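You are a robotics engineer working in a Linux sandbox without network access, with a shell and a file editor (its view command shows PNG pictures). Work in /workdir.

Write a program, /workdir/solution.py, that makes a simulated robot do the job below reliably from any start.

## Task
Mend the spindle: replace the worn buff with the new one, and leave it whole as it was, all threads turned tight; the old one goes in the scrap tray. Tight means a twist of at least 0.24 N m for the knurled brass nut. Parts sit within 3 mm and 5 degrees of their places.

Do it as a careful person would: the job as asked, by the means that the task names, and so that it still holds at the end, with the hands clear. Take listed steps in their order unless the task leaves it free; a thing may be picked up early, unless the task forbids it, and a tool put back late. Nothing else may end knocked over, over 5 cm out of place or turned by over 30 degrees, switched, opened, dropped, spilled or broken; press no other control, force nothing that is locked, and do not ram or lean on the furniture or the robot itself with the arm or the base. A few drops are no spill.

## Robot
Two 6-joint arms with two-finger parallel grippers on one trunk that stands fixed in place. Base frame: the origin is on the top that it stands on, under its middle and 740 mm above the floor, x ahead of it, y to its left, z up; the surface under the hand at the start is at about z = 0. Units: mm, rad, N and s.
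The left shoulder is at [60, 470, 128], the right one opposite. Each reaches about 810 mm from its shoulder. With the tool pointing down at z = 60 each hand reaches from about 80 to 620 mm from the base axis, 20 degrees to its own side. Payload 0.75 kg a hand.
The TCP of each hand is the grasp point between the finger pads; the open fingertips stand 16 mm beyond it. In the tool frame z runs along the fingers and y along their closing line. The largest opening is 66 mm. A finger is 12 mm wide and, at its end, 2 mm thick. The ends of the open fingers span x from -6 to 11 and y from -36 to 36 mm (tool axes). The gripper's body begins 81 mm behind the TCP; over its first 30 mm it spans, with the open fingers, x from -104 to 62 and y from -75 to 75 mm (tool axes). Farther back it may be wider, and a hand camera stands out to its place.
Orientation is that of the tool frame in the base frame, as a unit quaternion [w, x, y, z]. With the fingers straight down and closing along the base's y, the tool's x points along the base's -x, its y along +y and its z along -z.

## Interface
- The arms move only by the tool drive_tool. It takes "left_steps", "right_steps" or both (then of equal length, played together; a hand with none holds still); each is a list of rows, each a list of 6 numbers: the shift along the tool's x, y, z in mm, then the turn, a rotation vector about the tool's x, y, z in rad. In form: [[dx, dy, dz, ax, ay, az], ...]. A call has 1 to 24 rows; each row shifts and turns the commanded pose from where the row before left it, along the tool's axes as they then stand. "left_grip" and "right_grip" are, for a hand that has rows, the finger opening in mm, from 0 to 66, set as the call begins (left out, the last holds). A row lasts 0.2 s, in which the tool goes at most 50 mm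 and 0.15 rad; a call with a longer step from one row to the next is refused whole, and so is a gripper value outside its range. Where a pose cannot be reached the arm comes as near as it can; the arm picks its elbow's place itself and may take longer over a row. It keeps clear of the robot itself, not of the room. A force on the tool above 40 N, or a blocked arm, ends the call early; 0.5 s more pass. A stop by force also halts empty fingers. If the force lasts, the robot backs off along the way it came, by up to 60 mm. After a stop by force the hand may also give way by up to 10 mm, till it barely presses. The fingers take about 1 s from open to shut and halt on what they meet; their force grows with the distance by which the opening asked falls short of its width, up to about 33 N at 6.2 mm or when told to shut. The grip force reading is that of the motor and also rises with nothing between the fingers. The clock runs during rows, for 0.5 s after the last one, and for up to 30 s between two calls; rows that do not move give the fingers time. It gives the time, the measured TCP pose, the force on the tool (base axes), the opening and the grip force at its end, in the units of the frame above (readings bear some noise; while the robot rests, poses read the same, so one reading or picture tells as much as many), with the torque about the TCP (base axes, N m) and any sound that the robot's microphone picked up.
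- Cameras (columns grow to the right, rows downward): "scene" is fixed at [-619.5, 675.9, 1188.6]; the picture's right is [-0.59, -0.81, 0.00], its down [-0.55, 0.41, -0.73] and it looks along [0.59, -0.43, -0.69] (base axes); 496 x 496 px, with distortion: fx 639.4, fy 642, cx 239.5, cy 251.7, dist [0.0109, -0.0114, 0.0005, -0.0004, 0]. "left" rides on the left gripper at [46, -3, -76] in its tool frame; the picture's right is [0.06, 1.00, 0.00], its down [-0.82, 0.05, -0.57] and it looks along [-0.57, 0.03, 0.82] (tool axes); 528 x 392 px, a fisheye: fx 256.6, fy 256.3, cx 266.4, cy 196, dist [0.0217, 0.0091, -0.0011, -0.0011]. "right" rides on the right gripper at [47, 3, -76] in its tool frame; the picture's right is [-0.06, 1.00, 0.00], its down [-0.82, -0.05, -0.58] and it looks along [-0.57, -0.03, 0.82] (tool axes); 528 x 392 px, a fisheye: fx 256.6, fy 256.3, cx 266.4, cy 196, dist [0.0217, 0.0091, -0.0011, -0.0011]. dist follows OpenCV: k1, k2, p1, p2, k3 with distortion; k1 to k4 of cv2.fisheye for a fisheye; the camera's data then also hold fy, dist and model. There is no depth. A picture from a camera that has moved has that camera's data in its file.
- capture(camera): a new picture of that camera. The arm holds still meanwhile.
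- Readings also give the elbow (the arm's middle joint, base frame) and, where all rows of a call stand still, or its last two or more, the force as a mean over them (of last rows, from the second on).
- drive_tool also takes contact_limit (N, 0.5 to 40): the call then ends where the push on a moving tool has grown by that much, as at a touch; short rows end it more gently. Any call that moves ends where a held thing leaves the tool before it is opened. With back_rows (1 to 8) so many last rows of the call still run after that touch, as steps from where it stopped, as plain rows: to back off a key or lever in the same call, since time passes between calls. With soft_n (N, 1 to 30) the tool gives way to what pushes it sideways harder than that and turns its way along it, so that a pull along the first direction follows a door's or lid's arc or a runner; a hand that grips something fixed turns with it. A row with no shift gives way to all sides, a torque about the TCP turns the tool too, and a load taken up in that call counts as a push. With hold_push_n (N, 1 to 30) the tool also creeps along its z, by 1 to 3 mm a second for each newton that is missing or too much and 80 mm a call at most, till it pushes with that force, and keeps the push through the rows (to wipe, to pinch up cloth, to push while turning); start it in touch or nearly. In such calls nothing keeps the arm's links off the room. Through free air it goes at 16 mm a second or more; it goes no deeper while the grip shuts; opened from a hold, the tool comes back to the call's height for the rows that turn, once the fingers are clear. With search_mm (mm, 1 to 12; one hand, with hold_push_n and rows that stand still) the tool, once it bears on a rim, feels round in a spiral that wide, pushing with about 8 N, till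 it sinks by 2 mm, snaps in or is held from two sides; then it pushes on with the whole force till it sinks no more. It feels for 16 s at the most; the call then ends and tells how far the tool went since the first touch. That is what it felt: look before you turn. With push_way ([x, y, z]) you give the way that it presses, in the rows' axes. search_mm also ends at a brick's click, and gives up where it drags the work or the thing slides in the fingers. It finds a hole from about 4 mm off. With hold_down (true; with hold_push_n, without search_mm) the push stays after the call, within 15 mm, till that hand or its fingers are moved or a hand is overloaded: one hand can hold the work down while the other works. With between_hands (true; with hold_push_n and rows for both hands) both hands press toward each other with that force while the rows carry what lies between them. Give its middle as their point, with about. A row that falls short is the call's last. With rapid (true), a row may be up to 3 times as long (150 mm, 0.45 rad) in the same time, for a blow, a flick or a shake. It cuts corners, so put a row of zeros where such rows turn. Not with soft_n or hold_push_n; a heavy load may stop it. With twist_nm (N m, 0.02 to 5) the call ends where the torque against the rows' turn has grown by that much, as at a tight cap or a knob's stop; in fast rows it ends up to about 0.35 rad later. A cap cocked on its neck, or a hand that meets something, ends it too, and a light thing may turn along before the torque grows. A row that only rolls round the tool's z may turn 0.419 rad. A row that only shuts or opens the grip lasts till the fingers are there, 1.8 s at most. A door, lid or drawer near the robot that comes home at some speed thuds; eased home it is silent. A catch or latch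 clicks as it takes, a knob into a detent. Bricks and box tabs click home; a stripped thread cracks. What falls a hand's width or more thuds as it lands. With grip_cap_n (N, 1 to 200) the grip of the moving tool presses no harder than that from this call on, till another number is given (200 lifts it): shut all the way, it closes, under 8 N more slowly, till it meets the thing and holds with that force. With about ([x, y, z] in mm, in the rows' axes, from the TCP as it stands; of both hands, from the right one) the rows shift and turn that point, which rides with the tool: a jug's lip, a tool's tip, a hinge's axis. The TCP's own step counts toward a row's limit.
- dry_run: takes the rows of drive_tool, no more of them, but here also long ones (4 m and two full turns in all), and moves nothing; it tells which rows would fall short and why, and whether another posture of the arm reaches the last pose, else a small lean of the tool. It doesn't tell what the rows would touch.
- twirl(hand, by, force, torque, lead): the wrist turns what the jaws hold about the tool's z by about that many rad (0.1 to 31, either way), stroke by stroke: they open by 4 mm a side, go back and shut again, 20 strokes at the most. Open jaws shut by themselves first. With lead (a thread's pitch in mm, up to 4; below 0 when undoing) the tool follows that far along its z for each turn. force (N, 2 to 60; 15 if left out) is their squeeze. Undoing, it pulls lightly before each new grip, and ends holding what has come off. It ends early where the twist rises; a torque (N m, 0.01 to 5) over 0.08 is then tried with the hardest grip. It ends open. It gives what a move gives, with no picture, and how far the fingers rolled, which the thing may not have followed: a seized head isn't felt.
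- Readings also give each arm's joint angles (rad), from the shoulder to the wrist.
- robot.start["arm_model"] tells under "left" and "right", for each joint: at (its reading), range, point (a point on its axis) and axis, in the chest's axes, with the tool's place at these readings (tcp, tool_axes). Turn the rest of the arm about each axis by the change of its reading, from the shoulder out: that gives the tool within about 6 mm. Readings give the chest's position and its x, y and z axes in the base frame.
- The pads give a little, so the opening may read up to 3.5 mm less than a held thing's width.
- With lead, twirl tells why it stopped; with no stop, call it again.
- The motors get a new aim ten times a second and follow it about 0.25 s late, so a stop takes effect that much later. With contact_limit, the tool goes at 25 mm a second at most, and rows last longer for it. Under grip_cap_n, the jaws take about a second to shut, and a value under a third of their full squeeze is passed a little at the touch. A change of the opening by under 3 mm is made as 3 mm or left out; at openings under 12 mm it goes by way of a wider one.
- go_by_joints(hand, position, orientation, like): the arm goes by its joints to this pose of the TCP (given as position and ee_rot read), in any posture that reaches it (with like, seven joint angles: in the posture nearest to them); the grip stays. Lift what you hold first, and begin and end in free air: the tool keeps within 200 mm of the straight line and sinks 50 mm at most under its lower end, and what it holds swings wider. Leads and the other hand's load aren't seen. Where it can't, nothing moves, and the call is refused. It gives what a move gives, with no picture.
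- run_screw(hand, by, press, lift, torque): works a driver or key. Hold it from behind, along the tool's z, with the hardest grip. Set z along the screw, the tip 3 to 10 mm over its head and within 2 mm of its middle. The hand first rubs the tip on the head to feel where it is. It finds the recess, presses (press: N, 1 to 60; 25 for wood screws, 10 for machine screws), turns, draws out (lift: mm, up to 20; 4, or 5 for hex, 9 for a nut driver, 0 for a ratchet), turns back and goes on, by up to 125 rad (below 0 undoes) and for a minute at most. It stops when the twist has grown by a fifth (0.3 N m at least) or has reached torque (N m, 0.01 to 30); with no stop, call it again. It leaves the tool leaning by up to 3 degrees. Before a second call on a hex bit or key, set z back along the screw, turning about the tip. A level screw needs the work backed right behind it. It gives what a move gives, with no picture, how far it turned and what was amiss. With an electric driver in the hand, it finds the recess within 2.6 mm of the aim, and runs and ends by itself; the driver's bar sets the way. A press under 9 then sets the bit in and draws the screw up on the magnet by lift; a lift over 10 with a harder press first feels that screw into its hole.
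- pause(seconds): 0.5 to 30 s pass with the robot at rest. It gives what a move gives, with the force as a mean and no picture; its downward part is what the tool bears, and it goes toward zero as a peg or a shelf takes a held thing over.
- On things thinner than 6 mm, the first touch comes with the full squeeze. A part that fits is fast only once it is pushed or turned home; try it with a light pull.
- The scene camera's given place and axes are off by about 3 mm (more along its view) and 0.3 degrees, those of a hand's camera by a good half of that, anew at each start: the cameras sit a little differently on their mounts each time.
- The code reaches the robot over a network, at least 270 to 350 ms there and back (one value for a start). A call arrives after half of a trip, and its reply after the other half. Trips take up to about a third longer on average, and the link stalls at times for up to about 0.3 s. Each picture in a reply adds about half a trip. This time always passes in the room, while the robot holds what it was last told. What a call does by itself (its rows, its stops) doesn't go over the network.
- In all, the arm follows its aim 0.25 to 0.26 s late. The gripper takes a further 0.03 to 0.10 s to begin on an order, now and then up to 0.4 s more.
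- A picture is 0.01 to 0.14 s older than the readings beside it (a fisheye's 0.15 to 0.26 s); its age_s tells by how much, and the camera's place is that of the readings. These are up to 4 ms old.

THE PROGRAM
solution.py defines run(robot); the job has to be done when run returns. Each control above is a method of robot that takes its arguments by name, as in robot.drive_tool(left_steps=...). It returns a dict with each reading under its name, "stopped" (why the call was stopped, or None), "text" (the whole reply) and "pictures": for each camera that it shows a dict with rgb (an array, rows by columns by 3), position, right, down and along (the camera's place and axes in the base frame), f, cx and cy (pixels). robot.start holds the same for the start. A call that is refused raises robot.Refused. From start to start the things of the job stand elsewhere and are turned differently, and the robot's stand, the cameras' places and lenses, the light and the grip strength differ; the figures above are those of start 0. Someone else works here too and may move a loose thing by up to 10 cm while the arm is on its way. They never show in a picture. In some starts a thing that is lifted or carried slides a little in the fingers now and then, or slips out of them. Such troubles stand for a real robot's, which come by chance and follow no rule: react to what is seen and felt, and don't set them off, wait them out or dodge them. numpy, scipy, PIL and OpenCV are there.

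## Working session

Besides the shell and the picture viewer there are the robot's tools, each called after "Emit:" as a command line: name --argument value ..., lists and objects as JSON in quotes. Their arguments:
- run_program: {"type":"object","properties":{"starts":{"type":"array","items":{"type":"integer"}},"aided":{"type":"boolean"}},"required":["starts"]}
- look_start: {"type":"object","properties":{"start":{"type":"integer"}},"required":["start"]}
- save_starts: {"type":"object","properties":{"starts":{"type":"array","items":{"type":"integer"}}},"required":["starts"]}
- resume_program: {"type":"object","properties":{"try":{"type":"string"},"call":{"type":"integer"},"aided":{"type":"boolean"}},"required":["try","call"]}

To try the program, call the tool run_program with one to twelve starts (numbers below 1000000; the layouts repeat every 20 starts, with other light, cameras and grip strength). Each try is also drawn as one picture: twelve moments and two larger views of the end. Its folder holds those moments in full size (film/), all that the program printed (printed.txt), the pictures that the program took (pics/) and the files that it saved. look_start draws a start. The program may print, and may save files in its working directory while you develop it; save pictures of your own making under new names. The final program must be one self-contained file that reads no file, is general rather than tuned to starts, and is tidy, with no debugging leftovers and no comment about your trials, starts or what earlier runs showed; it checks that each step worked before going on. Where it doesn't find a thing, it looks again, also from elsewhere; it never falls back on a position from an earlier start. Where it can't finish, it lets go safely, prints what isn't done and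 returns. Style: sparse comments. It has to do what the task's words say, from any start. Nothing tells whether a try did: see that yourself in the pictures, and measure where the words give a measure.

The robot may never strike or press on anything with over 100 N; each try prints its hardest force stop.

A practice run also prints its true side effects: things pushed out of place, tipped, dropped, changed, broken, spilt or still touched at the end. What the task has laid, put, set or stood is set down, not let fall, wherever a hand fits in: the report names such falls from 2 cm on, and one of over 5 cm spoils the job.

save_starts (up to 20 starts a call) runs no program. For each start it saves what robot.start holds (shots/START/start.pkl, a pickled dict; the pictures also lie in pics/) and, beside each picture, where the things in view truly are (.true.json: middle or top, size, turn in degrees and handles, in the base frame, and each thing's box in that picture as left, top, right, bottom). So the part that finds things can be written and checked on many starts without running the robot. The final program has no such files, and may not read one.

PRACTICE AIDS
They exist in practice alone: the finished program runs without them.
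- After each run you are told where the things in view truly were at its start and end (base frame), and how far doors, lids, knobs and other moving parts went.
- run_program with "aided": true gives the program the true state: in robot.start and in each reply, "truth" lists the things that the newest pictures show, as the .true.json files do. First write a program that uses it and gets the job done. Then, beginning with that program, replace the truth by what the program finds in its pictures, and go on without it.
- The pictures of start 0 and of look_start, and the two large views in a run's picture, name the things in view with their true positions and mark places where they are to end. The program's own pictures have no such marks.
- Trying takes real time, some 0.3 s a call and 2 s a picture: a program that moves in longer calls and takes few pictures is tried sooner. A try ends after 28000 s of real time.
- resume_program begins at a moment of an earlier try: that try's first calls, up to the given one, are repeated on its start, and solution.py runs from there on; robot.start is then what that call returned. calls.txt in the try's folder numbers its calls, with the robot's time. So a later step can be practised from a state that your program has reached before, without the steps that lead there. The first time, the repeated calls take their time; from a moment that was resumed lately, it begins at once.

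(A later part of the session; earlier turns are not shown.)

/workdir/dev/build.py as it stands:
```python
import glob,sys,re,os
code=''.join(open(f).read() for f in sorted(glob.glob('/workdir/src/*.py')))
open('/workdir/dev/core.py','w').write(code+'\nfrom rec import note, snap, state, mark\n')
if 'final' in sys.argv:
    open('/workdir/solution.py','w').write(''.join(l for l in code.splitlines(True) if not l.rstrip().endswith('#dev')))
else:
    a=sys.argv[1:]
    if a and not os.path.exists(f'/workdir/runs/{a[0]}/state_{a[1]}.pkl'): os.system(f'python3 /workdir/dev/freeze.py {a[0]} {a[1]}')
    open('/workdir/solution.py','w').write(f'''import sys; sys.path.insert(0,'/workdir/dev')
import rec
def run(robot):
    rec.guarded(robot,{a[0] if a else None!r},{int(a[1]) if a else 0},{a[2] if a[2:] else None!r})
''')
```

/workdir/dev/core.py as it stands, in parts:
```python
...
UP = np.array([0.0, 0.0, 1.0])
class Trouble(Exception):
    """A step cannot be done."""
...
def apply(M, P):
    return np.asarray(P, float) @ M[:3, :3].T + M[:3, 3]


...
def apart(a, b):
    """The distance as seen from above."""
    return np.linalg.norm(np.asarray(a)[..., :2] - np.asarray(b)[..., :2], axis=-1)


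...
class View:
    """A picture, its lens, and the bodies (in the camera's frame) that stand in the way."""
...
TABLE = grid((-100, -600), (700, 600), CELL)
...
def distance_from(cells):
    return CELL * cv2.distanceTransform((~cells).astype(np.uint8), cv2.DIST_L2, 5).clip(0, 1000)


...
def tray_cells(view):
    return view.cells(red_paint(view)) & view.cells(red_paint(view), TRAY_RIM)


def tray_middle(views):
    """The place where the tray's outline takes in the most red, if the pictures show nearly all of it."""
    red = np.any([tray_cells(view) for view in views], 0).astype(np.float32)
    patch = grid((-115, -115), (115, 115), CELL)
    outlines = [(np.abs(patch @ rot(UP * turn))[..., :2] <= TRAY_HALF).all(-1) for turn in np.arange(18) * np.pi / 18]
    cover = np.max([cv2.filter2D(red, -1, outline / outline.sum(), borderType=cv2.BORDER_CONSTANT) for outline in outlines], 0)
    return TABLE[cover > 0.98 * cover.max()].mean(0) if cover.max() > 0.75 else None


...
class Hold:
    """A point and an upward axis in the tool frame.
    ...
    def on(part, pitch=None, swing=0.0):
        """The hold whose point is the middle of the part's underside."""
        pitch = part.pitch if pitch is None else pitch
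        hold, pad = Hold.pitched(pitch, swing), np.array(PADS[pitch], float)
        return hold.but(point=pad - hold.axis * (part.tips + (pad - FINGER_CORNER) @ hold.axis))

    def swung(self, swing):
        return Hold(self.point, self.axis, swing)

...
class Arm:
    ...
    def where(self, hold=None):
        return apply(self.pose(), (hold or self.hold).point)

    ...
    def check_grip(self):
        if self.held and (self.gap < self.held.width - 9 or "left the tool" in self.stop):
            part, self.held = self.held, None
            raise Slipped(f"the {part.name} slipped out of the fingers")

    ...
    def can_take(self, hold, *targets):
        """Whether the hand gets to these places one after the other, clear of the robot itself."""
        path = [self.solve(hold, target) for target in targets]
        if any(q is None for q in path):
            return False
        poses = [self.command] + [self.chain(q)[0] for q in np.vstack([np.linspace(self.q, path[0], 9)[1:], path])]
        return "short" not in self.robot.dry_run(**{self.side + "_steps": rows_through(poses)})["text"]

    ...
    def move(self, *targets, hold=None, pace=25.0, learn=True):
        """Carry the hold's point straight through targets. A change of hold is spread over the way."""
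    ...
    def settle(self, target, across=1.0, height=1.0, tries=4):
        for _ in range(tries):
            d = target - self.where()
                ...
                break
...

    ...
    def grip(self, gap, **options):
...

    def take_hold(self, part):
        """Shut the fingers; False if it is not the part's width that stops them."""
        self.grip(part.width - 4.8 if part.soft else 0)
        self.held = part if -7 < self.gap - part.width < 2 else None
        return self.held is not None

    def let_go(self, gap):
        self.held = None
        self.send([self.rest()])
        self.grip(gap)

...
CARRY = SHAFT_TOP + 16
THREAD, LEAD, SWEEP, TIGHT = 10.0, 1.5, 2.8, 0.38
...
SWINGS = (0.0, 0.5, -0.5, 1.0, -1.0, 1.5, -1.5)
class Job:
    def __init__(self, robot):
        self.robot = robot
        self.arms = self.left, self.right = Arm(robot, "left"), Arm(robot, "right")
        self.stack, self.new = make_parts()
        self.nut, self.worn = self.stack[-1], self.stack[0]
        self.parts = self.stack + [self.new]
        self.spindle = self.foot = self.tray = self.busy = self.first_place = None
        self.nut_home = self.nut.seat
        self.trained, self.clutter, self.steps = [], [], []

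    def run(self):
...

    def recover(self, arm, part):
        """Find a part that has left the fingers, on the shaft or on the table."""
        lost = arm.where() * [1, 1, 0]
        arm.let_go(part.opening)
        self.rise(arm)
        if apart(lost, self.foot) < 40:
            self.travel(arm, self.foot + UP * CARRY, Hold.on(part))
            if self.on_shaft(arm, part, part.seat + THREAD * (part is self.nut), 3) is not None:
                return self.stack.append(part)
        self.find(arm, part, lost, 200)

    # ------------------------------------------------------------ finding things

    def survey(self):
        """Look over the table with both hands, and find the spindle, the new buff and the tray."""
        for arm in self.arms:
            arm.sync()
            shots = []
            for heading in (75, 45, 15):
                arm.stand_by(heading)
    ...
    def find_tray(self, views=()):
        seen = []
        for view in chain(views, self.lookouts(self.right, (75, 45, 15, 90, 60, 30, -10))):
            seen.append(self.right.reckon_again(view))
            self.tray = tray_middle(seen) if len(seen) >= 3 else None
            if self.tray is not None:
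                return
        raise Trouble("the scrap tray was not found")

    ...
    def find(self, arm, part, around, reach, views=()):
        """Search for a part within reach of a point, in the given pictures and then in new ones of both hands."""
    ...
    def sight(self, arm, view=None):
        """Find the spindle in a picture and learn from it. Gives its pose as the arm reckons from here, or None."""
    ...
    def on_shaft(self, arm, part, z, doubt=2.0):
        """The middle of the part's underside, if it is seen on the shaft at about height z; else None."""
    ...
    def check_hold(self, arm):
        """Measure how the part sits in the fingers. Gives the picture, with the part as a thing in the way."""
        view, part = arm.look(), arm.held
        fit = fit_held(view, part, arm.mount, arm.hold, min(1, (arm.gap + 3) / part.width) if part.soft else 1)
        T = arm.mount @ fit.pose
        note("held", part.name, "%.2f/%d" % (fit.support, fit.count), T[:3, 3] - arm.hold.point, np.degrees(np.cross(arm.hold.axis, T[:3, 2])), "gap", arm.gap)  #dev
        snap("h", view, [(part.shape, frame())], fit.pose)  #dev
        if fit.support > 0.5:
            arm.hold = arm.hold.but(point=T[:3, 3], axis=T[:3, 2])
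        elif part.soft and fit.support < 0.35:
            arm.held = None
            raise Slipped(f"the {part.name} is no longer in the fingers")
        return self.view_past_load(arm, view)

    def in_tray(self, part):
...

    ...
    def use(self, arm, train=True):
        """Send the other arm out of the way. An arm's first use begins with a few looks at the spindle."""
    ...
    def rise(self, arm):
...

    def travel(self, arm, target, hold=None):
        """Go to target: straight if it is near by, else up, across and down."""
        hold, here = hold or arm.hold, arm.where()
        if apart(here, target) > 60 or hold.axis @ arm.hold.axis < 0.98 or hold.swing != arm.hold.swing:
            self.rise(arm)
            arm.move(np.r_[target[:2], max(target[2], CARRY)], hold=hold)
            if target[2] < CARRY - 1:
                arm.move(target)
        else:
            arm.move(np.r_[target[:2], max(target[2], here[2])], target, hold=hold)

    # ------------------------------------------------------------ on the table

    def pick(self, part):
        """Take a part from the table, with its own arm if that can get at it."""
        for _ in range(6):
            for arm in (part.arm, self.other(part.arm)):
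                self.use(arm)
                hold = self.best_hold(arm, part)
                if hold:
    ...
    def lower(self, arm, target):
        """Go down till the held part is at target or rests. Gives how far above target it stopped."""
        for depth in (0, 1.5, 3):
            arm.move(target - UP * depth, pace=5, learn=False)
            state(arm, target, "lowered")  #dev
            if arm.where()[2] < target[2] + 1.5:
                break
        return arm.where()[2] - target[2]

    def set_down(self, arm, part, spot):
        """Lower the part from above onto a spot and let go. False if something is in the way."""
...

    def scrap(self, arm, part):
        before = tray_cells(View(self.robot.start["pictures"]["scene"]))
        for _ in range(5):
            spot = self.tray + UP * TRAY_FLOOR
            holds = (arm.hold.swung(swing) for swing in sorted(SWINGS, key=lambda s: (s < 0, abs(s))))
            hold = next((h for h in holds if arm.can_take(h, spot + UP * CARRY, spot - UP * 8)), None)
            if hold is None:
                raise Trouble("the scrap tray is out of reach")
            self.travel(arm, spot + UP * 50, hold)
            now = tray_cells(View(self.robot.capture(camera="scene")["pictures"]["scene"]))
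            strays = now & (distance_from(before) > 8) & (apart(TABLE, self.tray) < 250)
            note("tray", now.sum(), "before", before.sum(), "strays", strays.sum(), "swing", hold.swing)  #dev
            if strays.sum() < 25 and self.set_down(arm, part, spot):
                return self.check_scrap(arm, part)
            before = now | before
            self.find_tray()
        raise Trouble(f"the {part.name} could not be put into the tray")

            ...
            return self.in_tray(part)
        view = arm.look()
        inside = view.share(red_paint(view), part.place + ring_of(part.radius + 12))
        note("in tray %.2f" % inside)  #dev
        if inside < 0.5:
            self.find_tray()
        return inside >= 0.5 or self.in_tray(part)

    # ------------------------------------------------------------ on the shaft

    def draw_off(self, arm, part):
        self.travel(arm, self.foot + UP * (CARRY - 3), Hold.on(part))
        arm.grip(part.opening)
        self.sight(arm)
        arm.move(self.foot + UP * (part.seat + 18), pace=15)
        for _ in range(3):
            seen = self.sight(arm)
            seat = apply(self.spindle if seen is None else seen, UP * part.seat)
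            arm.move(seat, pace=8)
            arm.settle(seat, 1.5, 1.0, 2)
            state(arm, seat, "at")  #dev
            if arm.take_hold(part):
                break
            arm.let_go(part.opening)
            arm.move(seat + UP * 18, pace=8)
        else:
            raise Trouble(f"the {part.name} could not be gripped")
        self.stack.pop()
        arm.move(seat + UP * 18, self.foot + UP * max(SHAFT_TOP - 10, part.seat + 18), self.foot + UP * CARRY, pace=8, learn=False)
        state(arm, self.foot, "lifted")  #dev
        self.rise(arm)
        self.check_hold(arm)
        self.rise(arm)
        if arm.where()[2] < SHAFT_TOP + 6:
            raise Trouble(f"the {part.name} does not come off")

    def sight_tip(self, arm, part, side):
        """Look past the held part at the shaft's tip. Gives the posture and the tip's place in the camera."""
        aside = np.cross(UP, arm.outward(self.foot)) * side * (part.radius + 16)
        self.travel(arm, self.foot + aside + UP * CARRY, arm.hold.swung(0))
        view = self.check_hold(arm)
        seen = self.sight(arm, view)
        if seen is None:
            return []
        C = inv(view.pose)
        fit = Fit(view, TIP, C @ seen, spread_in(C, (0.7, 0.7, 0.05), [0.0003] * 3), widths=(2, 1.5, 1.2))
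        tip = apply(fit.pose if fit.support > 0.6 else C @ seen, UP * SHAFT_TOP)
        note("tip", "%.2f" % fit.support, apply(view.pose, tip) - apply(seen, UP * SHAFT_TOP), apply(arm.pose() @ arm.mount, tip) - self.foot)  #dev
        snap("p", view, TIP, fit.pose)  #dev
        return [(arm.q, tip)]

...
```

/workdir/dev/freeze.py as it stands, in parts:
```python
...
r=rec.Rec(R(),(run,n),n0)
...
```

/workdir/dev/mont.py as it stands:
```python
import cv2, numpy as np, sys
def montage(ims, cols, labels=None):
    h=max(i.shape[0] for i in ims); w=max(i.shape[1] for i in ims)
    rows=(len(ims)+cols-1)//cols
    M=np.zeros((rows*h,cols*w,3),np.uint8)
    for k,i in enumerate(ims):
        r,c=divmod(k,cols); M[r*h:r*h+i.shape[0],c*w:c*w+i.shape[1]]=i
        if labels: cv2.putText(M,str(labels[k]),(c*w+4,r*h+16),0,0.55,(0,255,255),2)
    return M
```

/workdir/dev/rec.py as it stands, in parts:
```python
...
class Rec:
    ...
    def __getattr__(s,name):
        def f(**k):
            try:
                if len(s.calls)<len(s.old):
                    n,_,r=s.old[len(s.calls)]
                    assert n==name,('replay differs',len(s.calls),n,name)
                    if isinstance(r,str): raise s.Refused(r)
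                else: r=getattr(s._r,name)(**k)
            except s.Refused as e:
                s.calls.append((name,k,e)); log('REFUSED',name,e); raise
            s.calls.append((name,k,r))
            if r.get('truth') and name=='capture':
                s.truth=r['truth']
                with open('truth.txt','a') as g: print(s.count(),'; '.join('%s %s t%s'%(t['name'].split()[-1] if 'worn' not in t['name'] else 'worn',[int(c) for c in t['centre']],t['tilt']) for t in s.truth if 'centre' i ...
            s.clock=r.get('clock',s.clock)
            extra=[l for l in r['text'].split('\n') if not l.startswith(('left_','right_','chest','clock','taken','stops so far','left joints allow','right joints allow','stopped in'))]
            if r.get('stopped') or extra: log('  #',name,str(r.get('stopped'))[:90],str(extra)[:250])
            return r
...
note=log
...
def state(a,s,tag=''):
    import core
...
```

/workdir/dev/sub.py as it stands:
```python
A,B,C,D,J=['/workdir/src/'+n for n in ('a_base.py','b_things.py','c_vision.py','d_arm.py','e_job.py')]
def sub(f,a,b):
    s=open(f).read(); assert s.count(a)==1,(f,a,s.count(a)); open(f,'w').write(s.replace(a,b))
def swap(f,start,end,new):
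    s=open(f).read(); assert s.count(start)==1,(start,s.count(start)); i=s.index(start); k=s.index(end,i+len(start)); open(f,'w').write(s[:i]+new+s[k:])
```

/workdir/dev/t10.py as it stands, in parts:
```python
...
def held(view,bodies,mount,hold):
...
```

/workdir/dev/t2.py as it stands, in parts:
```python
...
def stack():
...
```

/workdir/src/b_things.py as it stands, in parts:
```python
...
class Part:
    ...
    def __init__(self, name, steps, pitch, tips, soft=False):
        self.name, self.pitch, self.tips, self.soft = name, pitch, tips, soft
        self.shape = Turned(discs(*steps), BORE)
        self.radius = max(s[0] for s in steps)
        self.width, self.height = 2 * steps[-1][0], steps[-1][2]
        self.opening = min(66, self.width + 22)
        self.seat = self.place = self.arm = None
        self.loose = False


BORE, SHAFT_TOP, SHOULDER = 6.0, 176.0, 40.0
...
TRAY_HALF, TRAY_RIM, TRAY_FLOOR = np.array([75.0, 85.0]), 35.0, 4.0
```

```bash
cd /workdir && cat > dev/held.py <<'E'
import sys,re,glob,numpy as np
for d in sorted(glob.glob('/workdir/runs/'+sys.argv[1]+'*')):
    out=[]
    for l in open(d+'/trace.txt'):
        m=re.match(r'\[(\d+) \d+s\] held (.*?) (\d\.\d+)/\d+ \[(.*?)\] \[(.*?)\] gap (.*)',l)
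        if m:
            p=np.array(m[4].split(),float); t=np.array(m[5].split(),float)
            if np.abs(p).max()>2.2 or np.abs(t).max()>3 or float(m[3])<.55: out.append('%s %s s%s d%s t%s'%(m[1],m[2][:6],m[3],p.round(0).astype(int),t.round(0).astype(int)))
    print(d[14:],'; '.join(out))
E
python3 dev/held.py 021; grep -h "squash\|cap" runs/01[456]_start3/trace.txt | cut -c1-170 | sed 's/array//g' | head -30
```

```text
021_start0 104 burnis s0.92 d[1 0 5] t[ 0 -2  0]
021_start1 124 burnis s0.94 d[2 0 6] t[ 0 -1  0]; 196 worn b s0.71 d[ 2  0 -1] t[0 5 0]
021_start17 94 nut s0.87 d[1 0 3] t[0 5 0]
021_start2 125 burnis s0.92 d[0 0 4] t[ 0 -1  0]
021_start3 
021_start5 135 burnis s0.85 d[-4  0  0] t[ 0 -4  0]
021_start6 105 burnis s0.67 d[-2  0  4] t[ 0 -1  0]
021_start9 108 burnis s0.81 d[-4  0  6] t[ 0 -5  0]; 113 burnis s0.12 d[ 1  0 -1] t[0 2 0]
[113 238s] cap10 [-0.99 -0.62 -0.07] tilt [0.4 0.3] gap 34.8 F [-1. -0. -0.] M [-0.02  0.02  0.  ] q6 0.00
[113 238s] cap2 [-0.89 -0.52 -0.06] tilt [0.3 0.3] gap 35.0 F [-1. -0.  0.] M [-0.01 -0.   -0.08] q6 0.01
[114 238s] squash [([0.87, 0.95]), ([0.86, 0.94]), ([0.84, 0.93]), ([0.82, 0.96])] [-0.96  0.1   0.31] [ 0.05  0.01 -0.02] gap 35.0 gf 2.6
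[115 240s] cap2 [-0.89 -0.52 -0.06] tilt [0.3 0.2] gap 35.0 F [-2. -0.  0.] M [-0.12  0.03 -0.01] q6 0.01
[116 240s] squash [([0.88, 0.94]), ([0.87, 0.95]), ([0.85, 0.96]), ([0.83, 0.93])] [-0.77  0.12 -0.26] [ 0.09  0.15 -0.03] gap 35.0 gf 2.8
[129 254s] squash [([0.93, 0.95]), ([0.91, 0.94]), ([0.91, 0.96]), ([0.83, 0.97])] [-1.42  0.01  0.56] [ 0.12 -0.73 -0.04] gap 35.0 gf 3.2
[130 256s] cap 1.5
[131 256s] squash [([0.95, 0.95]), ([0.93, 0.96]), ([0.92, 0.94]), ([0.82, 0.97])] [-1.43  0.    0.56] [ 0.12 -0.78 -0.04] gap 35.0 gf 2.1
[132 258s] cap 3
[133 258s] squash [([0.93, 0.96]), ([0.92, 0.95]), ([0.9 , 0.94]), ([0.8 , 0.97])] [-1.69 -0.03  1.03] [ 0.16 -1.01 -0.06] gap 35.0 gf 2.6
[134 260s] cap 4
[135 260s] squash [([0.94, 0.95]), ([0.92, 0.96]), ([0.91, 0.94]), ([0.82, 0.97])] [-1.44 -0.01  0.57] [ 0.09 -0.77 -0.03] gap 35.0 gf 3.1
[136 261s] cap 5
[137 261s] squash [([0.94, 0.95]), ([0.93, 0.96]), ([0.9 , 0.94]), ([0.81, 0.97])] [-1.44  0.03  0.58] [ 0.04 -0.79 -0.01] gap 35.0 gf 2.3
[138 263s] cap 2
[139 263s] squash [([0.93, 0.96]), ([0.92, 0.95]), ([0.88, 0.94]), ([0.81, 0.97])] [-1.71 -0.03  1.05] [ 0.09 -1.03 -0.03] gap 35.0 gf 2.4
```

```bash
cd /workdir && python3 - <<'E'
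import sys; sys.path.insert(0,'/workdir/dev')
from sub import *
sub(D,'''        if self.held and (self.gap < self.held.width - 9 or "left the tool" in self.stop):''','''        if self.held and self.gap < self.held.width - 9:''')
swap(D,"    def take_hold(","    def let_go(",'''    def take_hold(self, part, force):
        """Shut the fingers; False if it is not the part's width that stops them."""
        self.grip(0, grip_cap_n=force)
        if self.stop:
            self.grip(0)
        note("grip", part.name, force, self.gap, self.reply[self.side + "_gripper_force"])  #dev
        self.held = part if -7 < self.gap - part.width < 2 else None
        return self.held is not None

''')
sub(B,'''self.name, self.pitch, self.tips, self.soft = name, pitch, tips, soft''','''self.name, self.pitch, self.tips, self.soft = name, pitch, tips, soft
        self.squeeze = 2 if soft else 200''')
sub(D,"def take_hold(self, part, force):","def take_hold(self, part):")
sub(D,"self.grip(0, grip_cap_n=force)","self.grip(0, grip_cap_n=part.squeeze)")
sub(D,'part.name, force, self.gap','part.name, self.gap')
swap(J,"    def recover(","    # ------------------------------------------------------------ finding",'''    def recover(self, arm, part):
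        """Find a part that has left the fingers, on the shaft or on the table."""
        lost = arm.where() * [1, 1, 0]
        arm.let_go(part.opening)
        self.use(part.arm)
        z = part.seat + THREAD * (part is self.nut)
        self.travel(part.arm, self.foot + UP * (z + 25), Hold.on(part))
        if self.on_shaft(part.arm, part, z) is None:
            self.find(part.arm, part, lost, 200)
        else:
            self.stack.append(part)

''')
sub(J,"self.tray = tray_middle(seen) if len(seen) >= 3 else None","self.tray = tray_middle(seen, self.worn.place) if len(seen) >= 3 else None")
sub(C,'''def tray_middle(views):
    """The place where the tray's outline takes in the most red, if the pictures show nearly all of it."""
    red = np.any([tray_cells(view) for view in views], 0).astype(np.float32)
''','''def tray_middle(views, buff):
    """The place where the tray's outline takes in the most red, if the pictures show nearly all of it."""
    hidden = [] if buff is None else [apart(TABLE, buff) < 55]
    red = np.any([tray_cells(view) for view in views] + hidden, 0).astype(np.float32)
''')
swap(J,"    def scrap(","    # ------------------------------------------------------------ on the shaft",'''    def tray_moved(self):
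        """Whether the fixed camera shows red about the tray where it has shown none before."""
        red = tray_cells(View(self.robot.capture(camera="scene")["pictures"]["scene"]))
        strays = red & (distance_from(self.red) > 8) & (apart(TABLE, self.tray) < 250)
        note("tray", red.sum(), "before", self.red.sum(), "strays", strays.sum())  #dev
        self.red |= red
        return strays.sum() > 25

    def scrap(self, arm, part):
        for _ in range(5):
            spot = self.tray + UP * TRAY_FLOOR
            holds = (arm.hold.swung(swing) for swing in sorted(SWINGS, key=lambda s: (s < 0, abs(s))))
            hold = next((h for h in holds if arm.can_take(h, spot + UP * CARRY, spot - UP * 8)), None)
            if hold is None:
                raise Trouble("the scrap tray is out of reach")
            self.travel(arm, spot + UP * 50, hold)
            if not self.tray_moved() and self.set_down(arm, part, spot):
                if not self.spot(arm, part) or self.tray_moved():
                    self.find(arm, part, part.place, 150)
                    self.find_tray()
                return self.in_tray(part)
            self.find_tray()
        raise Trouble(f"the {part.name} could not be put into the tray")

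''')
sub(J,"        self.nut_home = self.nut.seat\n","        self.nut_home = self.nut.seat\n        self.red = tray_cells(View(robot.start[\"pictures\"][\"scene\"]))\n")
sub(J,'''        for depth in (0, 1.5, 3):
            arm.move(target - UP * depth, pace=5, learn=False)
            state(arm, target, "lowered")  #dev
            if arm.where()[2] < target[2] + 1.5:''','''        for depth in (0, 2):
            arm.move(target - UP * depth, pace=5, learn=False)
            state(arm, target, "lowered")  #dev
            if arm.where()[2] < target[2] + 3:''')
swap(J,'''        hold, here = hold or arm.hold, arm.where()''',"    # ------------------------------------------------------------ on the table",'''        hold, here = hold or arm.hold, arm.where()
        high = max(target[2], here[2])
        if apart(here, target) > 60 or hold.axis @ arm.hold.axis < 0.98 or hold.swing != arm.hold.swing:
            self.rise(arm)
            high = max(target[2], CARRY)
        for _ in range(3):
            if arm.move(np.r_[target[:2], high], hold=hold):
                break
        if high > target[2] + 1 and apart(arm.where(), target) < 25:
            arm.move(target)

''')
swap(J,"    def draw_off(","    def sight_tip(",'''    def draw_off(self, arm, part):
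        self.travel(arm, self.foot + UP * (CARRY - 3), Hold.on(part))
        arm.grip(part.opening)
        self.sight(arm)
        for _ in range(4):
            arm.move(self.foot + UP * (part.seat + 18), pace=15)
            seen = self.sight(arm)
            seat = apply(self.spindle if seen is None else seen, UP * part.seat)
            arm.move(seat, pace=8)
            arm.settle(seat, 1.5, 1.0, 2)
            state(arm, seat, "at")  #dev
            if arm.take_hold(part):
                self.stack.pop()
                if self.lift_off(arm, seat):
                    return self.check_hold(arm)
                self.lower(arm, seat)
                self.stack.append(part)
            arm.let_go(part.opening)
        raise Trouble(f"the {part.name} does not come off")

    def lift_off(self, arm, seat):
        """Draw the held part up along the shaft. False if it sticks."""
        way = seat + UP * 18, self.foot + UP * max(SHAFT_TOP - 10, seat[2] + 18), self.foot + UP * CARRY
        arm.move(*way, pace=8, learn=False)
        state(arm, self.foot, "lifted")  #dev
        if "force" not in arm.stop:
            self.rise(arm)
        return arm.where()[2] > SHAFT_TOP + 6

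''')
sub(J,'''        elif part.soft and fit.support < 0.35:''','''        elif part.soft and fit.support < 0.3:''')
sub('/workdir/dev/rec.py',"if r.get('stopped') or extra:","if r.get('stopped') or extra and extra!=['every row is in reach']:")
E
python3 dev/build.py
```

```text
(no output)
```

Emit:
run_program --starts '[0,2,5,6,9,17]' --aided true

```text
start 0: the program ran to its end; ended at 942 s after 471 calls; force stops 0; side effects: none; picture: runs/022_start0/film.png
truly, at the start (base frame, mm): buff middle [104.0, 108.0, 16.0], turned -61.0 degrees; round horsehair brush middle [260.0, 0.0, 88.0], turned -90.0 degrees; felt burnisher middle [260.0, 0.0, 134.0], turned -90.0 degrees; clamping flange middle [260.0, 0.0, 155.0], turned -90.0 degrees; knurled brass nut middle [260.0, 0.0, 170.0], turned -90.0 degrees; worn buff middle [260.0, 0.0, 56.0], turned -90.0 degrees; scrap tray top [270.0, -330.0, 4.0], turned -90.0 degrees; leaflet middle [445.0, 340.0, 133.0], turned -86.0 degrees; scrap tray middle [270.0, -330.0, 18.0], turned -90.0 degrees
truly, at the end (base frame, mm): buff middle [260.0, 0.0, 56.0], turned -45.0 degrees; round horsehair brush middle [260.0, 0.0, 88.0], turned -91.0 degrees; spindle spacer middle [260.0, 0.0, 112.0], turned -88.0 degrees; felt burnisher middle [260.0, 0.0, 134.0], turned -91.0 degrees; clamping flange middle [260.0, 0.0, 155.0], turned -91.0 degrees; knurled brass nut middle [260.0, 0.0, 170.0], turned 114.0 degrees; worn buff middle [271.0, -328.0, 20.0], turned -123.0 degrees; scrap tray top [270.0, -330.0, 4.0], turned -90.0 degrees; leaflet middle [445.0, 340.0, 133.0], turned -86.0 degrees; scrap tray middle [270.0, -330.0, 18.0], turned -90.0 degrees

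start 2: the program ran to its end; ended at 372 s after 179 calls; force stops 0; side effects: none; picture: runs/022_start2/film.png
truly, at the start (base frame, mm): buff middle [248.0, 323.0, 16.0], turned -81.0 degrees; round horsehair brush middle [210.0, 50.0, 88.0], turned -90.0 degrees; felt burnisher middle [210.0, 50.0, 134.0], turned -90.0 degrees; clamping flange middle [210.0, 50.0, 155.0], turned -90.0 degrees; knurled brass nut middle [210.0, 50.0, 170.0], turned -90.0 degrees; worn buff middle [210.0, 50.0, 56.0], turned -90.0 degrees; scrap tray top [220.0, -280.0, 4.0], turned -90.0 degrees; leaflet middle [503.0, 218.0, 133.0], turned -105.0 degrees; scrap tray middle [220.0, -280.0, 18.0], turned -90.0 degrees
truly, at the end (base frame, mm): buff middle [147.0, 190.0, 16.0], turned -116.0 degrees; round horsehair brush middle [308.0, -71.0, 16.0], turned -87.0 degrees; spindle spacer middle [255.0, 315.0, 8.0], turned -61.0 degrees; felt burnisher middle [150.0, -112.0, 14.0], turned -103.0 degrees; clamping flange middle [41.0, 131.0, 7.0], turned -116.0 degrees; knurled brass nut middle [262.0, 233.0, 8.0], turned -162.0 degrees; worn buff middle [210.0, 50.0, 56.0], turned -90.0 degrees; scrap tray top [220.0, -280.0, 4.0], turned -90.0 degrees; scrap tray middle [220.0, -280.0, 18.0], turned -90.0 degrees; leaflet middle [503.0, 218.0, 133.0], turned -105.0 degrees
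FAILED Trouble('the left hand cannot reach [296. -82. 192.]')

start 5: the program ran to its end; ended at 71 s after 39 calls; force stops 0; side effects: wp mop is still touched; picture: runs/022_start5/film.png
truly, at the start (base frame, mm): buff middle [204.0, 346.0, 16.0], turned -75.0 degrees; round horsehair brush middle [210.0, 50.0, 88.0], turned -90.0 degrees; felt burnisher middle [210.0, 50.0, 134.0], turned -90.0 degrees; clamping flange middle [210.0, 50.0, 155.0], turned -90.0 degrees; knurled brass nut middle [210.0, 50.0, 170.0], turned -90.0 degrees; worn buff middle [210.0, 50.0, 56.0], turned -90.0 degrees; scrap tray top [220.0, -280.0, 4.0], turned -90.0 degrees; scrap tray middle [220.0, -280.0, 18.0], turned -90.0 degrees; leaflet middle [431.0, 445.0, 133.0], turned -79.0 degrees
truly, at the end (base frame, mm): buff middle [205.0, 340.0, 207.0], turned -75.0 degrees; round horsehair brush middle [210.0, 50.0, 88.0], turned -90.0 degrees; felt burnisher middle [210.0, 50.0, 134.0], turned -90.0 degrees; clamping flange middle [210.0, 50.0, 155.0], turned -90.0 degrees; knurled brass nut middle [210.0, 50.0, 170.0], turned -90.0 degrees; worn buff middle [210.0, 50.0, 56.0], turned -90.0 degrees; scrap tray top [220.0, -280.0, 4.0], turned -90.0 degrees; leaflet middle [431.0, 445.0, 133.0], turned -79.0 degrees; scrap tray middle [220.0, -280.0, 18.0], turned -90.0 degrees
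FAILED Trouble('the left hand cannot reach [170. 185. 192.]')

start 6: the program ran to its end; ended at 934 s after 450 calls; force stops 0; side effects: none; picture: runs/022_start6/film.png
truly, at the start (base frame, mm): buff middle [154.0, 94.0, 16.0], turned -57.0 degrees; round horsehair brush middle [310.0, 50.0, 88.0], turned -90.0 degrees; felt burnisher middle [310.0, 50.0, 134.0], turned -90.0 degrees; clamping flange middle [310.0, 50.0, 155.0], turned -90.0 degrees; knurled brass nut middle [310.0, 50.0, 170.0], turned -90.0 degrees; worn buff middle [310.0, 50.0, 56.0], turned -90.0 degrees; scrap tray top [320.0, -280.0, 4.0], turned -90.0 degrees; scrap tray middle [320.0, -280.0, 18.0], turned -90.0 degrees; leaflet middle [489.0, 301.0, 133.0], turned -92.0 degrees
truly, at the end (base frame, mm): buff middle [310.0, 50.0, 56.0], turned -39.0 degrees; round horsehair brush middle [310.0, 50.0, 88.0], turned -82.0 degrees; felt burnisher middle [310.0, 50.0, 134.0], turned -81.0 degrees; clamping flange middle [310.0, 50.0, 155.0], turned -81.0 degrees; knurled brass nut middle [310.0, 50.0, 170.0], turned 122.0 degrees; worn buff middle [326.0, -280.0, 20.0], turned -120.0 degrees; scrap tray top [322.0, -279.0, 4.0], turned -90.0 degrees; leaflet middle [489.0, 301.0, 133.0], turned -92.0 degrees; scrap tray middle [322.0, -279.0, 18.0], turned -90.0 degrees

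start 9: the program ran to its end; ended at 935 s after 450 calls; force stops 0; side effects: none; picture: runs/022_start9/film.png
truly, at the start (base frame, mm): buff middle [150.0, 192.0, 16.0], turned -58.0 degrees; round horsehair brush middle [160.0, 50.0, 88.0], turned -90.0 degrees; felt burnisher middle [160.0, 50.0, 134.0], turned -90.0 degrees; clamping flange middle [160.0, 50.0, 155.0], turned -90.0 degrees; knurled brass nut middle [160.0, 50.0, 170.0], turned -90.0 degrees; worn buff middle [160.0, 50.0, 56.0], turned -90.0 degrees; scrap tray top [170.0, -280.0, 4.0], turned -90.0 degrees; leaflet middle [443.0, 231.0, 133.0], turned -98.0 degrees; scrap tray middle [170.0, -280.0, 18.0], turned -90.0 degrees
truly, at the end (base frame, mm): buff middle [160.0, 50.0, 56.0], turned -61.0 degrees; round horsehair brush middle [160.0, 50.0, 88.0], turned -79.0 degrees; felt burnisher middle [160.0, 50.0, 134.0], turned -93.0 degrees; clamping flange middle [160.0, 50.0, 155.0], turned -99.0 degrees; knurled brass nut middle [160.0, 50.0, 170.0], turned 170.0 degrees; worn buff middle [173.0, -275.0, 20.0], turned -108.0 degrees; scrap tray top [170.0, -280.0, 4.0], turned -90.0 degrees; leaflet middle [443.0, 231.0, 133.0], turned -98.0 degrees; scrap tray middle [170.0, -280.0, 18.0], turned -90.0 degrees

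start 17: the program ran to its end; ended at 1054 s after 521 calls; force stops 0; side effects: none; picture: runs/022_start17/film.png
truly, at the start (base frame, mm): buff middle [175.0, 252.0, 16.0], turned 124.0 degrees; round horsehair brush middle [310.0, -50.0, 88.0], turned -90.0 degrees; felt burnisher middle [310.0, -50.0, 134.0], turned -90.0 degrees; clamping flange middle [310.0, -50.0, 155.0], turned -90.0 degrees; knurled brass nut middle [310.0, -50.0, 170.0], turned -90.0 degrees; worn buff middle [310.0, -50.0, 56.0], turned -90.0 degrees; scrap tray top [320.0, -380.0, 4.0], turned -90.0 degrees; scrap tray middle [320.0, -380.0, 18.0], turned -90.0 degrees
truly, at the end (base frame, mm): buff middle [310.0, -50.0, 56.0], turned 124.0 degrees; round horsehair brush middle [310.0, -50.0, 88.0], turned -98.0 degrees; spindle spacer middle [310.0, -50.0, 112.0], turned -98.0 degrees; felt burnisher middle [310.0, -50.0, 134.0], turned -98.0 degrees; clamping flange middle [310.0, -50.0, 155.0], turned -98.0 degrees; knurled brass nut middle [310.0, -50.0, 170.0], turned 152.0 degrees; worn buff middle [322.0, -379.0, 20.0], turned -135.0 degrees; scrap tray top [320.0, -380.0, 4.0], turned -90.0 degrees; scrap tray middle [320.0, -380.0, 18.0], turned -90.0 degrees; leaflet middle [512.0, 142.0, 133.0], turned -93.0 degrees
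```

```bash
cd /workdir && cat > dev/sum.py <<'E'
import sys,re,glob,numpy as np
for d in sorted(glob.glob('/workdir/runs/'+sys.argv[1]+'*')):
    out=[]; 
    for l in open(d+'/trace.txt'):
        m=re.match(r'\[(\d+) (\d+)s\] (.*)',l)
        if not m: continue
        n,t=m[1],m[3]
        if t.startswith('=='):
            w=t.split(); out.append(' '+(w[1][:3]+w[-2][0].upper()+w[-1][0] if len(w)>2 else w[1].upper()+'@'+n))
        elif t.startswith('hover'): out.append('+')
        elif t.startswith('found') and out: out.append('[found@%s %s]'%(n,np.array(t.split('off by')[1].strip(' []').split(),float).round().astype(int)))
        elif t.startswith('way') and ' 0.0 ' not in t: out.append('[%s]'%t[4:])
        elif t.lstrip().startswith('#') and 'dry_run' not in t and 'torque grew' not in t: out.append('[#%s %s]'%(n,re.sub(r'.*hand\): |drive_tool|None|\s+',' ',t)[:45].strip()))
        elif t.startswith(('FAILED','REFUSED')): out.append(' @%s %s'%(n,t[:200]))
        elif t.startswith('firm'): out.append('F' if 'torque' in t or 'stopped' in t else 'f')
        elif t.startswith('stroke'): out.append('!' if 'stopped' in t else '.')
        elif t.startswith('END'): out.append(' END %ss'%m[2])
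        elif t.startswith('tray') and int(t.split()[-1])>10: out.append('[strays %s]'%t.split()[-1])
        elif t.startswith('spot seen') and int(t.split()[-1])>15: out.append('[taken@%s %s]'%(n,t.split()[-1]))
        m=re.match(r'held (.*?) (\d\.\d+)/\d+ \[(.*?)\] \[(.*?)\] gap (.*)',t)
        if m:
            p=np.array(m[3].split(),float); a=np.array(m[4].split(),float)
            if np.abs(p).max()>3 or np.abs(a).max()>6 or float(m[2])<.55: out.append('[h@%s s%s %dmm %ddeg]'%(n,m[2],np.abs(p).max(),np.abs(a).max()))
    print(d[14:]+':'+''.join(out))
E
python3 dev/sum.py 022; awk '/== tighten/,0' runs/022_start0/trace.txt | cut -c1-190 | tail -14; tail -5 runs/022_start5/trace.txt | cut -c1-250;  tail -5 runs/022_start2/trace.txt | cut -c1-250; grep -h "grip burn" runs/022*/trace.txt | cut -d' ' -f5- | tr '\n' ';'
```

```text
022_start0: nutPr....... flaPr burPr spaPr bruPr worSr newMl+ bruMr+ spaMr+++++ burMr++ flaMr+++ nutMr+ TIGHTEN@418......!F END 942s
022_start17: newPl nutPr....... flaPr burPr spaPr bruPr worSr newMl++ bruMr+ spaMr+++++ burMr+++ flaMr++ nutMr++ TIGHTEN@468......!F END 1054s
022_start2: newPl[found@44 [-1  1  4]] nutPl....... flaPl burPl spaPl bruPl worSr @178 FAILED Trouble('the left hand cannot reach [296. -82. 192.]') [('run', 1518), ('run', 954), ('finish', 958), ('bring', 970), ('fetch', 993), ('use', 1231), ('rise', 1246), ('move', 779)]
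022_start5: newPl[left 42 deg 1.5 cost 8] @38 FAILED Trouble('the left hand cannot reach [170. 185. 192.]') [('run', 1518), ('run', 954), ('finish', 958), ('bring', 971), ('park', 1319), ('travel', 1256), ('move', 779)]
022_start6: nutPl....... flaPl burPl spaPl bruPl[h@146 s0.76 3mm 0deg] worSr newMl+ bruMl++ spaMl+++++ burMl+ flaMl[h@355 s0.88 4mm 0deg]+ nutMl+ TIGHTEN@397......!F END 933s
022_start9: nutPl....... flaPl burPr[h@110 s0.57 4mm 0deg] spaPl bruPr worSr newMl+ bruMr[found@224 [-81  20   0]][right 20 deg -0.5 cost 2][h@239 s0.71 8mm 18deg] bruMr+ spaMl+++ burMr+ flaMl+ nutMl+ TIGHTEN@397......!F END 935s
[440 866s] on shaft nut 0.92/116 [  0.14   0.17 168.68] hand [ 0.6   0.98 -0.78] exp 168.9
[442 874s] stroke  [  0.54   0.33 166.99] tilt [0.3 0. ] gap 33.2 F [-1. -1.  0.] M [0.   0.02 0.09] q6 2.80
[444 878s] on shaft nut 0.89/116 [  0.16  -0.06 167.23] hand [0.39 0.88 2.39] exp 167.3
[448 888s] stroke  [ -0.07  -0.07 166.87] tilt [-0.1 -0.1] gap 33.2 F [ 5. -0.  0.] M [-0.06  0.04  0.11] q6 2.82
[450 892s] on shaft nut 0.90/115 [  0.13  -0.61 165.6 ] hand [ 0.38 -0.24  3.5 ] exp 165.9
[453 901s] stroke  [  1.04   0.38 165.58] tilt [-0.3 -0.1] gap 33.2 F [ 7. -2.  5.] M [-0.    0.01  0.11] q6 2.82
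[455 905s] on shaft nut 0.91/115 [  0.15   0.02 164.08] hand [-0.43 -0.27  1.41] exp 164.3
[459 917s]   # drive_tool stopped in row 14 (right hand): the torque grew by the amount asked; the commanded pose is []
[460 918s] stroke stopped in row 14 (right hand): the torque grew by the amoun [  2.35   1.18 163.69] tilt [-0.5 -0.2] gap 34.3 F [-6. -0.  0.] M [-0.06 -0.1   0.  ] q6 2.75
[462 922s] on shaft nut 0.86/116 [  0.09  -0.05 162.78] hand [0.47 4.3  1.01] exp 162.7
[466 929s]   # drive_tool stopped in row 3 (right hand): the torque grew by the amount asked; the commanded pose is  []
[467 930s] firm stopped in row 3 (right hand): the torque grew by the amount [  3.36  -1.39 160.3 ] tilt [-0.7 -0.1] gap 33.2 F [-7. -1.  0.] M [ 0.04 -0.2   0.06] q6 -2.66
[469 933s] on shaft nut 0.90/115 [ -0.27  -0.22 162.55] hand [ 2.64  2.31 -1.85] exp 161.2
[471 942s] END
[34 62s] at [ 1.18 -0.75 -0.06] tilt [-0.2  0.3] gap 62.1 F [-1. -0. -1.] M [-0.04 -0.08  0.03] q6 2.56
[35 64s] grip new buff 37.1 32.2
[37 67s] held new buff 0.81/253 [-0.6  -0.06  0.86] [ 0.04  0.38 -0.04] gap 37.1
[37 67s] spot left [170. 185.   0.] room 22
[38 71s] FAILED Trouble('the left hand cannot reach [170. 185. 192.]') [('run', 1518), ('run', 954), ('finish', 958), ('bring', 971), ('park', 1319), ('travel', 1256), ('move', 779)]
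[173 364s] lowered [3.29 0.13 3.  ] tilt [-0.6  0.1] gap 36.1 F [ 4. -0.  0.] M [-0.04 -0.2   0.02] q6 -0.00
[174 366s] lowered [2.41 0.18 2.51] tilt [-0.8 -0.1] gap 36.1 F [-2. -1. -0.] M [-0.04 -0.17 -0.02] q6 0.00
[178 371s] confirm brush 0.68/414 wood 1.00 [ 0.32  0.64 -0.62] z 1.9 tilt 0.7 tone [-0.61  0.24 -0.13]
[178 371s] == worn buff scrap right
[178 371s] FAILED Trouble('the left hand cannot reach [296. -82. 192.]') [('run', 1518), ('run', 954), ('finish', 958), ('bring', 970), ('fetch', 993), ('use', 1231), ('rise', 1246), ('move', 779)]
34.6 2.5;34.6 2.8;37.6 1.5;33.2 2.6;34.6 3.2;37.7 1.3;37.4 1.9;37.4 3.2;38.2 3.1;
```

View /workdir/runs/022_start0/film.png

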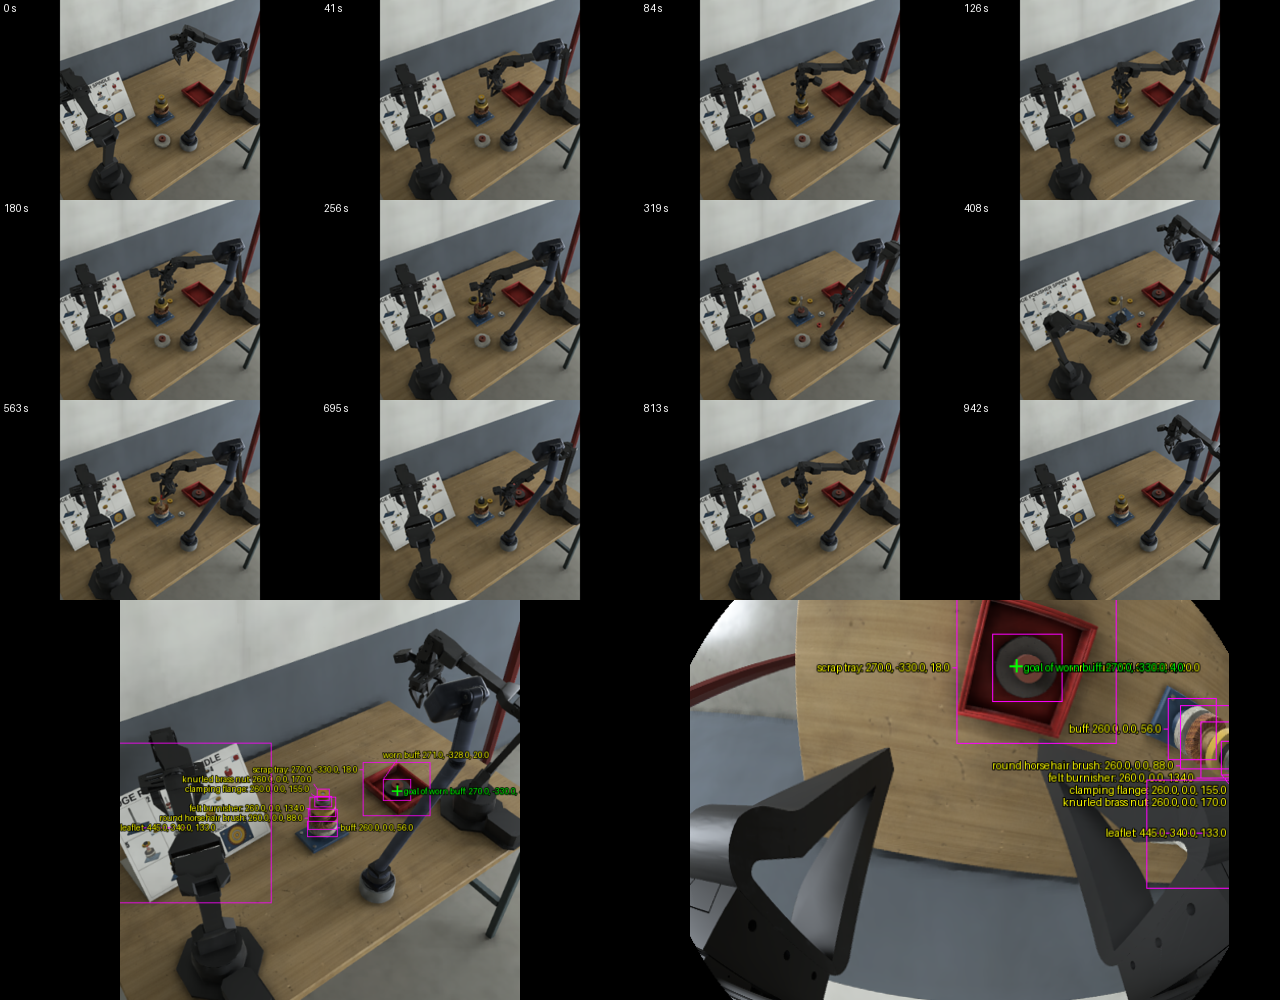

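```bash
cd /workdir && for s in 0 6; do awk '/== spacer mount/,/== burn/' runs/022_start$s/trace.txt | grep -E "held|tip|hover|dip|on shaft" | sed -E 's/ F \[.*//; s/gap.*//; s/ +/ /g' | cut -c1-110; echo; done; grep -h "held burn" runs/022_start{6,9}/trace.txt | sed -E 's/ +/ /g' | cut -c1-110; sed -n '/^\[4[2-4] /p' runs/022_start2/trace.txt | cut -c1-150; python3 - <<'E'
import cv2,glob,sys
sys.path.insert(0,'/workdir/dev')
from mont import montage
fs=glob.glob('/workdir/runs/022_start9/ov/0239_h*')+glob.glob('/workdir/runs/022_start9/ov/0110_h*')
import re
L=[l for l in open('/workdir/runs/022_start0/trace.txt') if 'held spacer' in l]
ns=[int(re.match(r'\[(\d+)',l)[1]) for l in L][-4:-2]
fs+=[f'/workdir/runs/022_start0/ov/{n:04d}_h.jpg' for n in ns]
ims=[cv2.imread(f) for f in fs]; ims=[cv2.resize(i,None,fx=480/i.shape[1],fy=480/i.shape[1]) for i in ims]
cv2.imwrite('/workdir/view/a.png',montage(ims,4))
E
```

```text
[263 530s] held spacer 0.94/75 [1.48 0.09 0.51] [-0.28 0.46 0.1 ] 
[266 536s] held spacer 0.99/75 [ 0.19 -0.06 -0.24] [ 0.08 0.27 -0.03] 
[266 536s] tip 0.93 [0.08 0.2 0. ] [ 0.59 0.81 174.96]
[269 543s] hover [-0.67 -0.28 3.7 ] tilt [-0.4 0.3] 
[270 545s] dip [0.02 0.83 1.78] tilt [-0.2 -0. ] 
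[273 550s] held spacer 0.93/75 [-0.04 0.03 0.09] [-0.01 0.07 0.01] 
[273 550s] tip 0.79 [-0.04 0.26 0. ] [ 0.04 0.9 175.17]
[276 556s] hover [-0.63 0.24 6.95] tilt [-1. 0.1] 
[277 558s] dip [2.28 0.85 2.23] tilt [-0.7 -0.1] 
[280 562s] held spacer 0.95/75 [ 0.04 -0.03 -0.13] [ 0.02 0.17 -0.01] 
[280 562s] tip 0.92 [0.06 0.2 0. ] [ 0.7 0.68 174.94]
[282 567s] hover [-0.59 0.44 5.19] tilt [-0.7 -0.1] 
[283 570s] dip [-0.52 0.21 1.38] tilt [-0.3 -0.1] 
[286 574s] held spacer 0.98/75 [ 0.02 -0.02 0.04] [ 0.12 0.15 -0.05] 
[286 574s] tip 0.70 [0.01 0.31 0. ] [ -0.08 0.89 175.37]
[289 580s] hover [-0.26 -1.3 3.99] tilt [-0.3 0.1] 
[290 583s] dip [ 0.22 -0.74 1.69] tilt [-0.1 0.1] 
[293 587s] held spacer 0.97/75 [ 0.04 -0.01 -0.12] [-0.02 0.03 0.01] 
[293 587s] tip 0.89 [0.1 0.25 0. ] [ 0.83 0.76 175.15]
[300 601s] hover [-1.4 0.87 3.3 ] tilt [-0.5 0.1] 
[301 603s] dip [-1.82 0.7 -5.11] tilt [0.6 0.2] 
[306 612s] on shaft spacer 0.93/92 [ 0.24 -0.56 104.58] hand [ 0.87 0.69 13.91] exp 104.0

[269 561s] held spacer 1.00/70 [-1.63 -0.02 0.05] [ 0.31 -0.27 -0.11] 
[272 568s] held spacer 0.99/70 [-0.06 0.02 0.11] [-0.05 -0.09 0.02] 
[272 568s] tip 0.87 [ 0.16 -0.31 0. ] [ 0.32 -1.41 175.34]
[277 579s] hover [-0.43 -0.07 3.67] tilt [-0.7 0. ] 
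[278 581s] dip [ 1.49 -0. 1.36] tilt [-0.6 0.1] 
[281 586s] held spacer 0.99/70 [ 0.06 -0.1 -0.22] [ 0.27 0.32 -0.1 ] 
[281 586s] tip 1.00 [ 0.56 -0.2 0. ] [ 1.09 -0.67 174.97]
[288 600s] hover [-0.99 0.11 5.97] tilt [-0.5 0.1] 
[289 602s] dip [-0.59 -0.42 -0.26] tilt [0.2 0.3] 
[292 607s] held spacer 0.96/71 [0.09 0.02 0.12] [ 0.15 0.72 -0.05] 
[292 607s] tip 0.90 [ 0.22 -0.36 0. ] [ 0.2 -1.26 175.62]
[295 614s] hover [-0.81 -0.33 4.76] tilt [-0.7 -0.1] 
[296 616s] dip [ 1.08 -0.5 1.35] tilt [-0.5 0. ] 
[299 620s] held spacer 0.96/71 [-0.01 -0.06 -0.08] [ 0.17 0.13 -0.06] 
[299 620s] tip 1.00 [ 0.31 -0.08 0. ] [ 0.88 -0.72 174.99]
[302 627s] hover [-0.15 1.02 5.12] tilt [-0.6 0. ] 
[303 629s] dip [0.69 0.51 1.41] tilt [-0.2 0.2] 
[306 634s] held spacer 0.96/71 [0.06 0.04 0.01] [-0.08 0.2 0.03] 
[306 634s] tip 0.87 [ 0.19 -0.37 0. ] [ 0.19 -1.18 175.53]
[311 644s] hover [-1.44 -1.06 5.58] tilt [-0.8 0. ] 
[312 647s] dip [-0.5 -0.37 -4.43] tilt [ 0.5 -0.1] 
[317 656s] on shaft spacer 0.92/90 [ 0.34 0.37 104.71] hand [ 0.1 -3. 14.74] exp 104.0

[104 223s] held burnisher 0.73/256 [-1.54 0.19 2.6 ] [-0.11 -3.62 0.04] gap 37.7
[106 228s] held burnisher 0.76/256 [ 0.08 0.06 -0.01] [-0.12 0.12 0.03] gap 37.7
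[108 233s] held burnisher 0.70/256 [-0.19 -0.07 0.08] [ 0.06 -0.36 -0.02] gap 37.7
[329 678s] held burnisher 0.71/242 [-0.26 -0.04 2.49] [ 0.39 -0.03 -0.14] gap 37.4
[332 686s] held burnisher 0.64/242 [-0.19 0.1 0.48] [-0.16 -0.2 0.06] gap 36.0
[110 233s] held burnisher 0.57/250 [ 0.41 -0.21 4.64] [ 0.14 0.01 -0.05] gap 37.4
[112 237s] held burnisher 0.60/250 [ 0. -0.02 0.07] [ 0.06 0.09 -0.02] gap 37.4
[114 242s] held burnisher 0.58/250 [-0.05 0.02 -0.08] [-0.15 -0.23 0.05] gap 37.4
[331 686s] held burnisher 0.68/244 [-0.68 -0.15 2.56] [ 0.13 -0.42 -0.05] gap 38.0
[334 693s] held burnisher 0.65/244 [ 0.07 -0.02 0.02] [-0.03 0.08 0.01] gap 38.0
[44 86s] confirm new buff 0.75/354 wood 1.00 [0.07 2.18 3.73] z 4.5 tilt 1.2 tone [ 0.3  -0.15  0.24]
[44 86s] found new buff [129.39 180.37   4.45] off by [-0.9   1.22  3.73]
[44 86s] spot left [245. 225.   0.] room 23
[44 86s] spot right [ 170. -130.    0.] room 22
[44 86s] == nut park left
```

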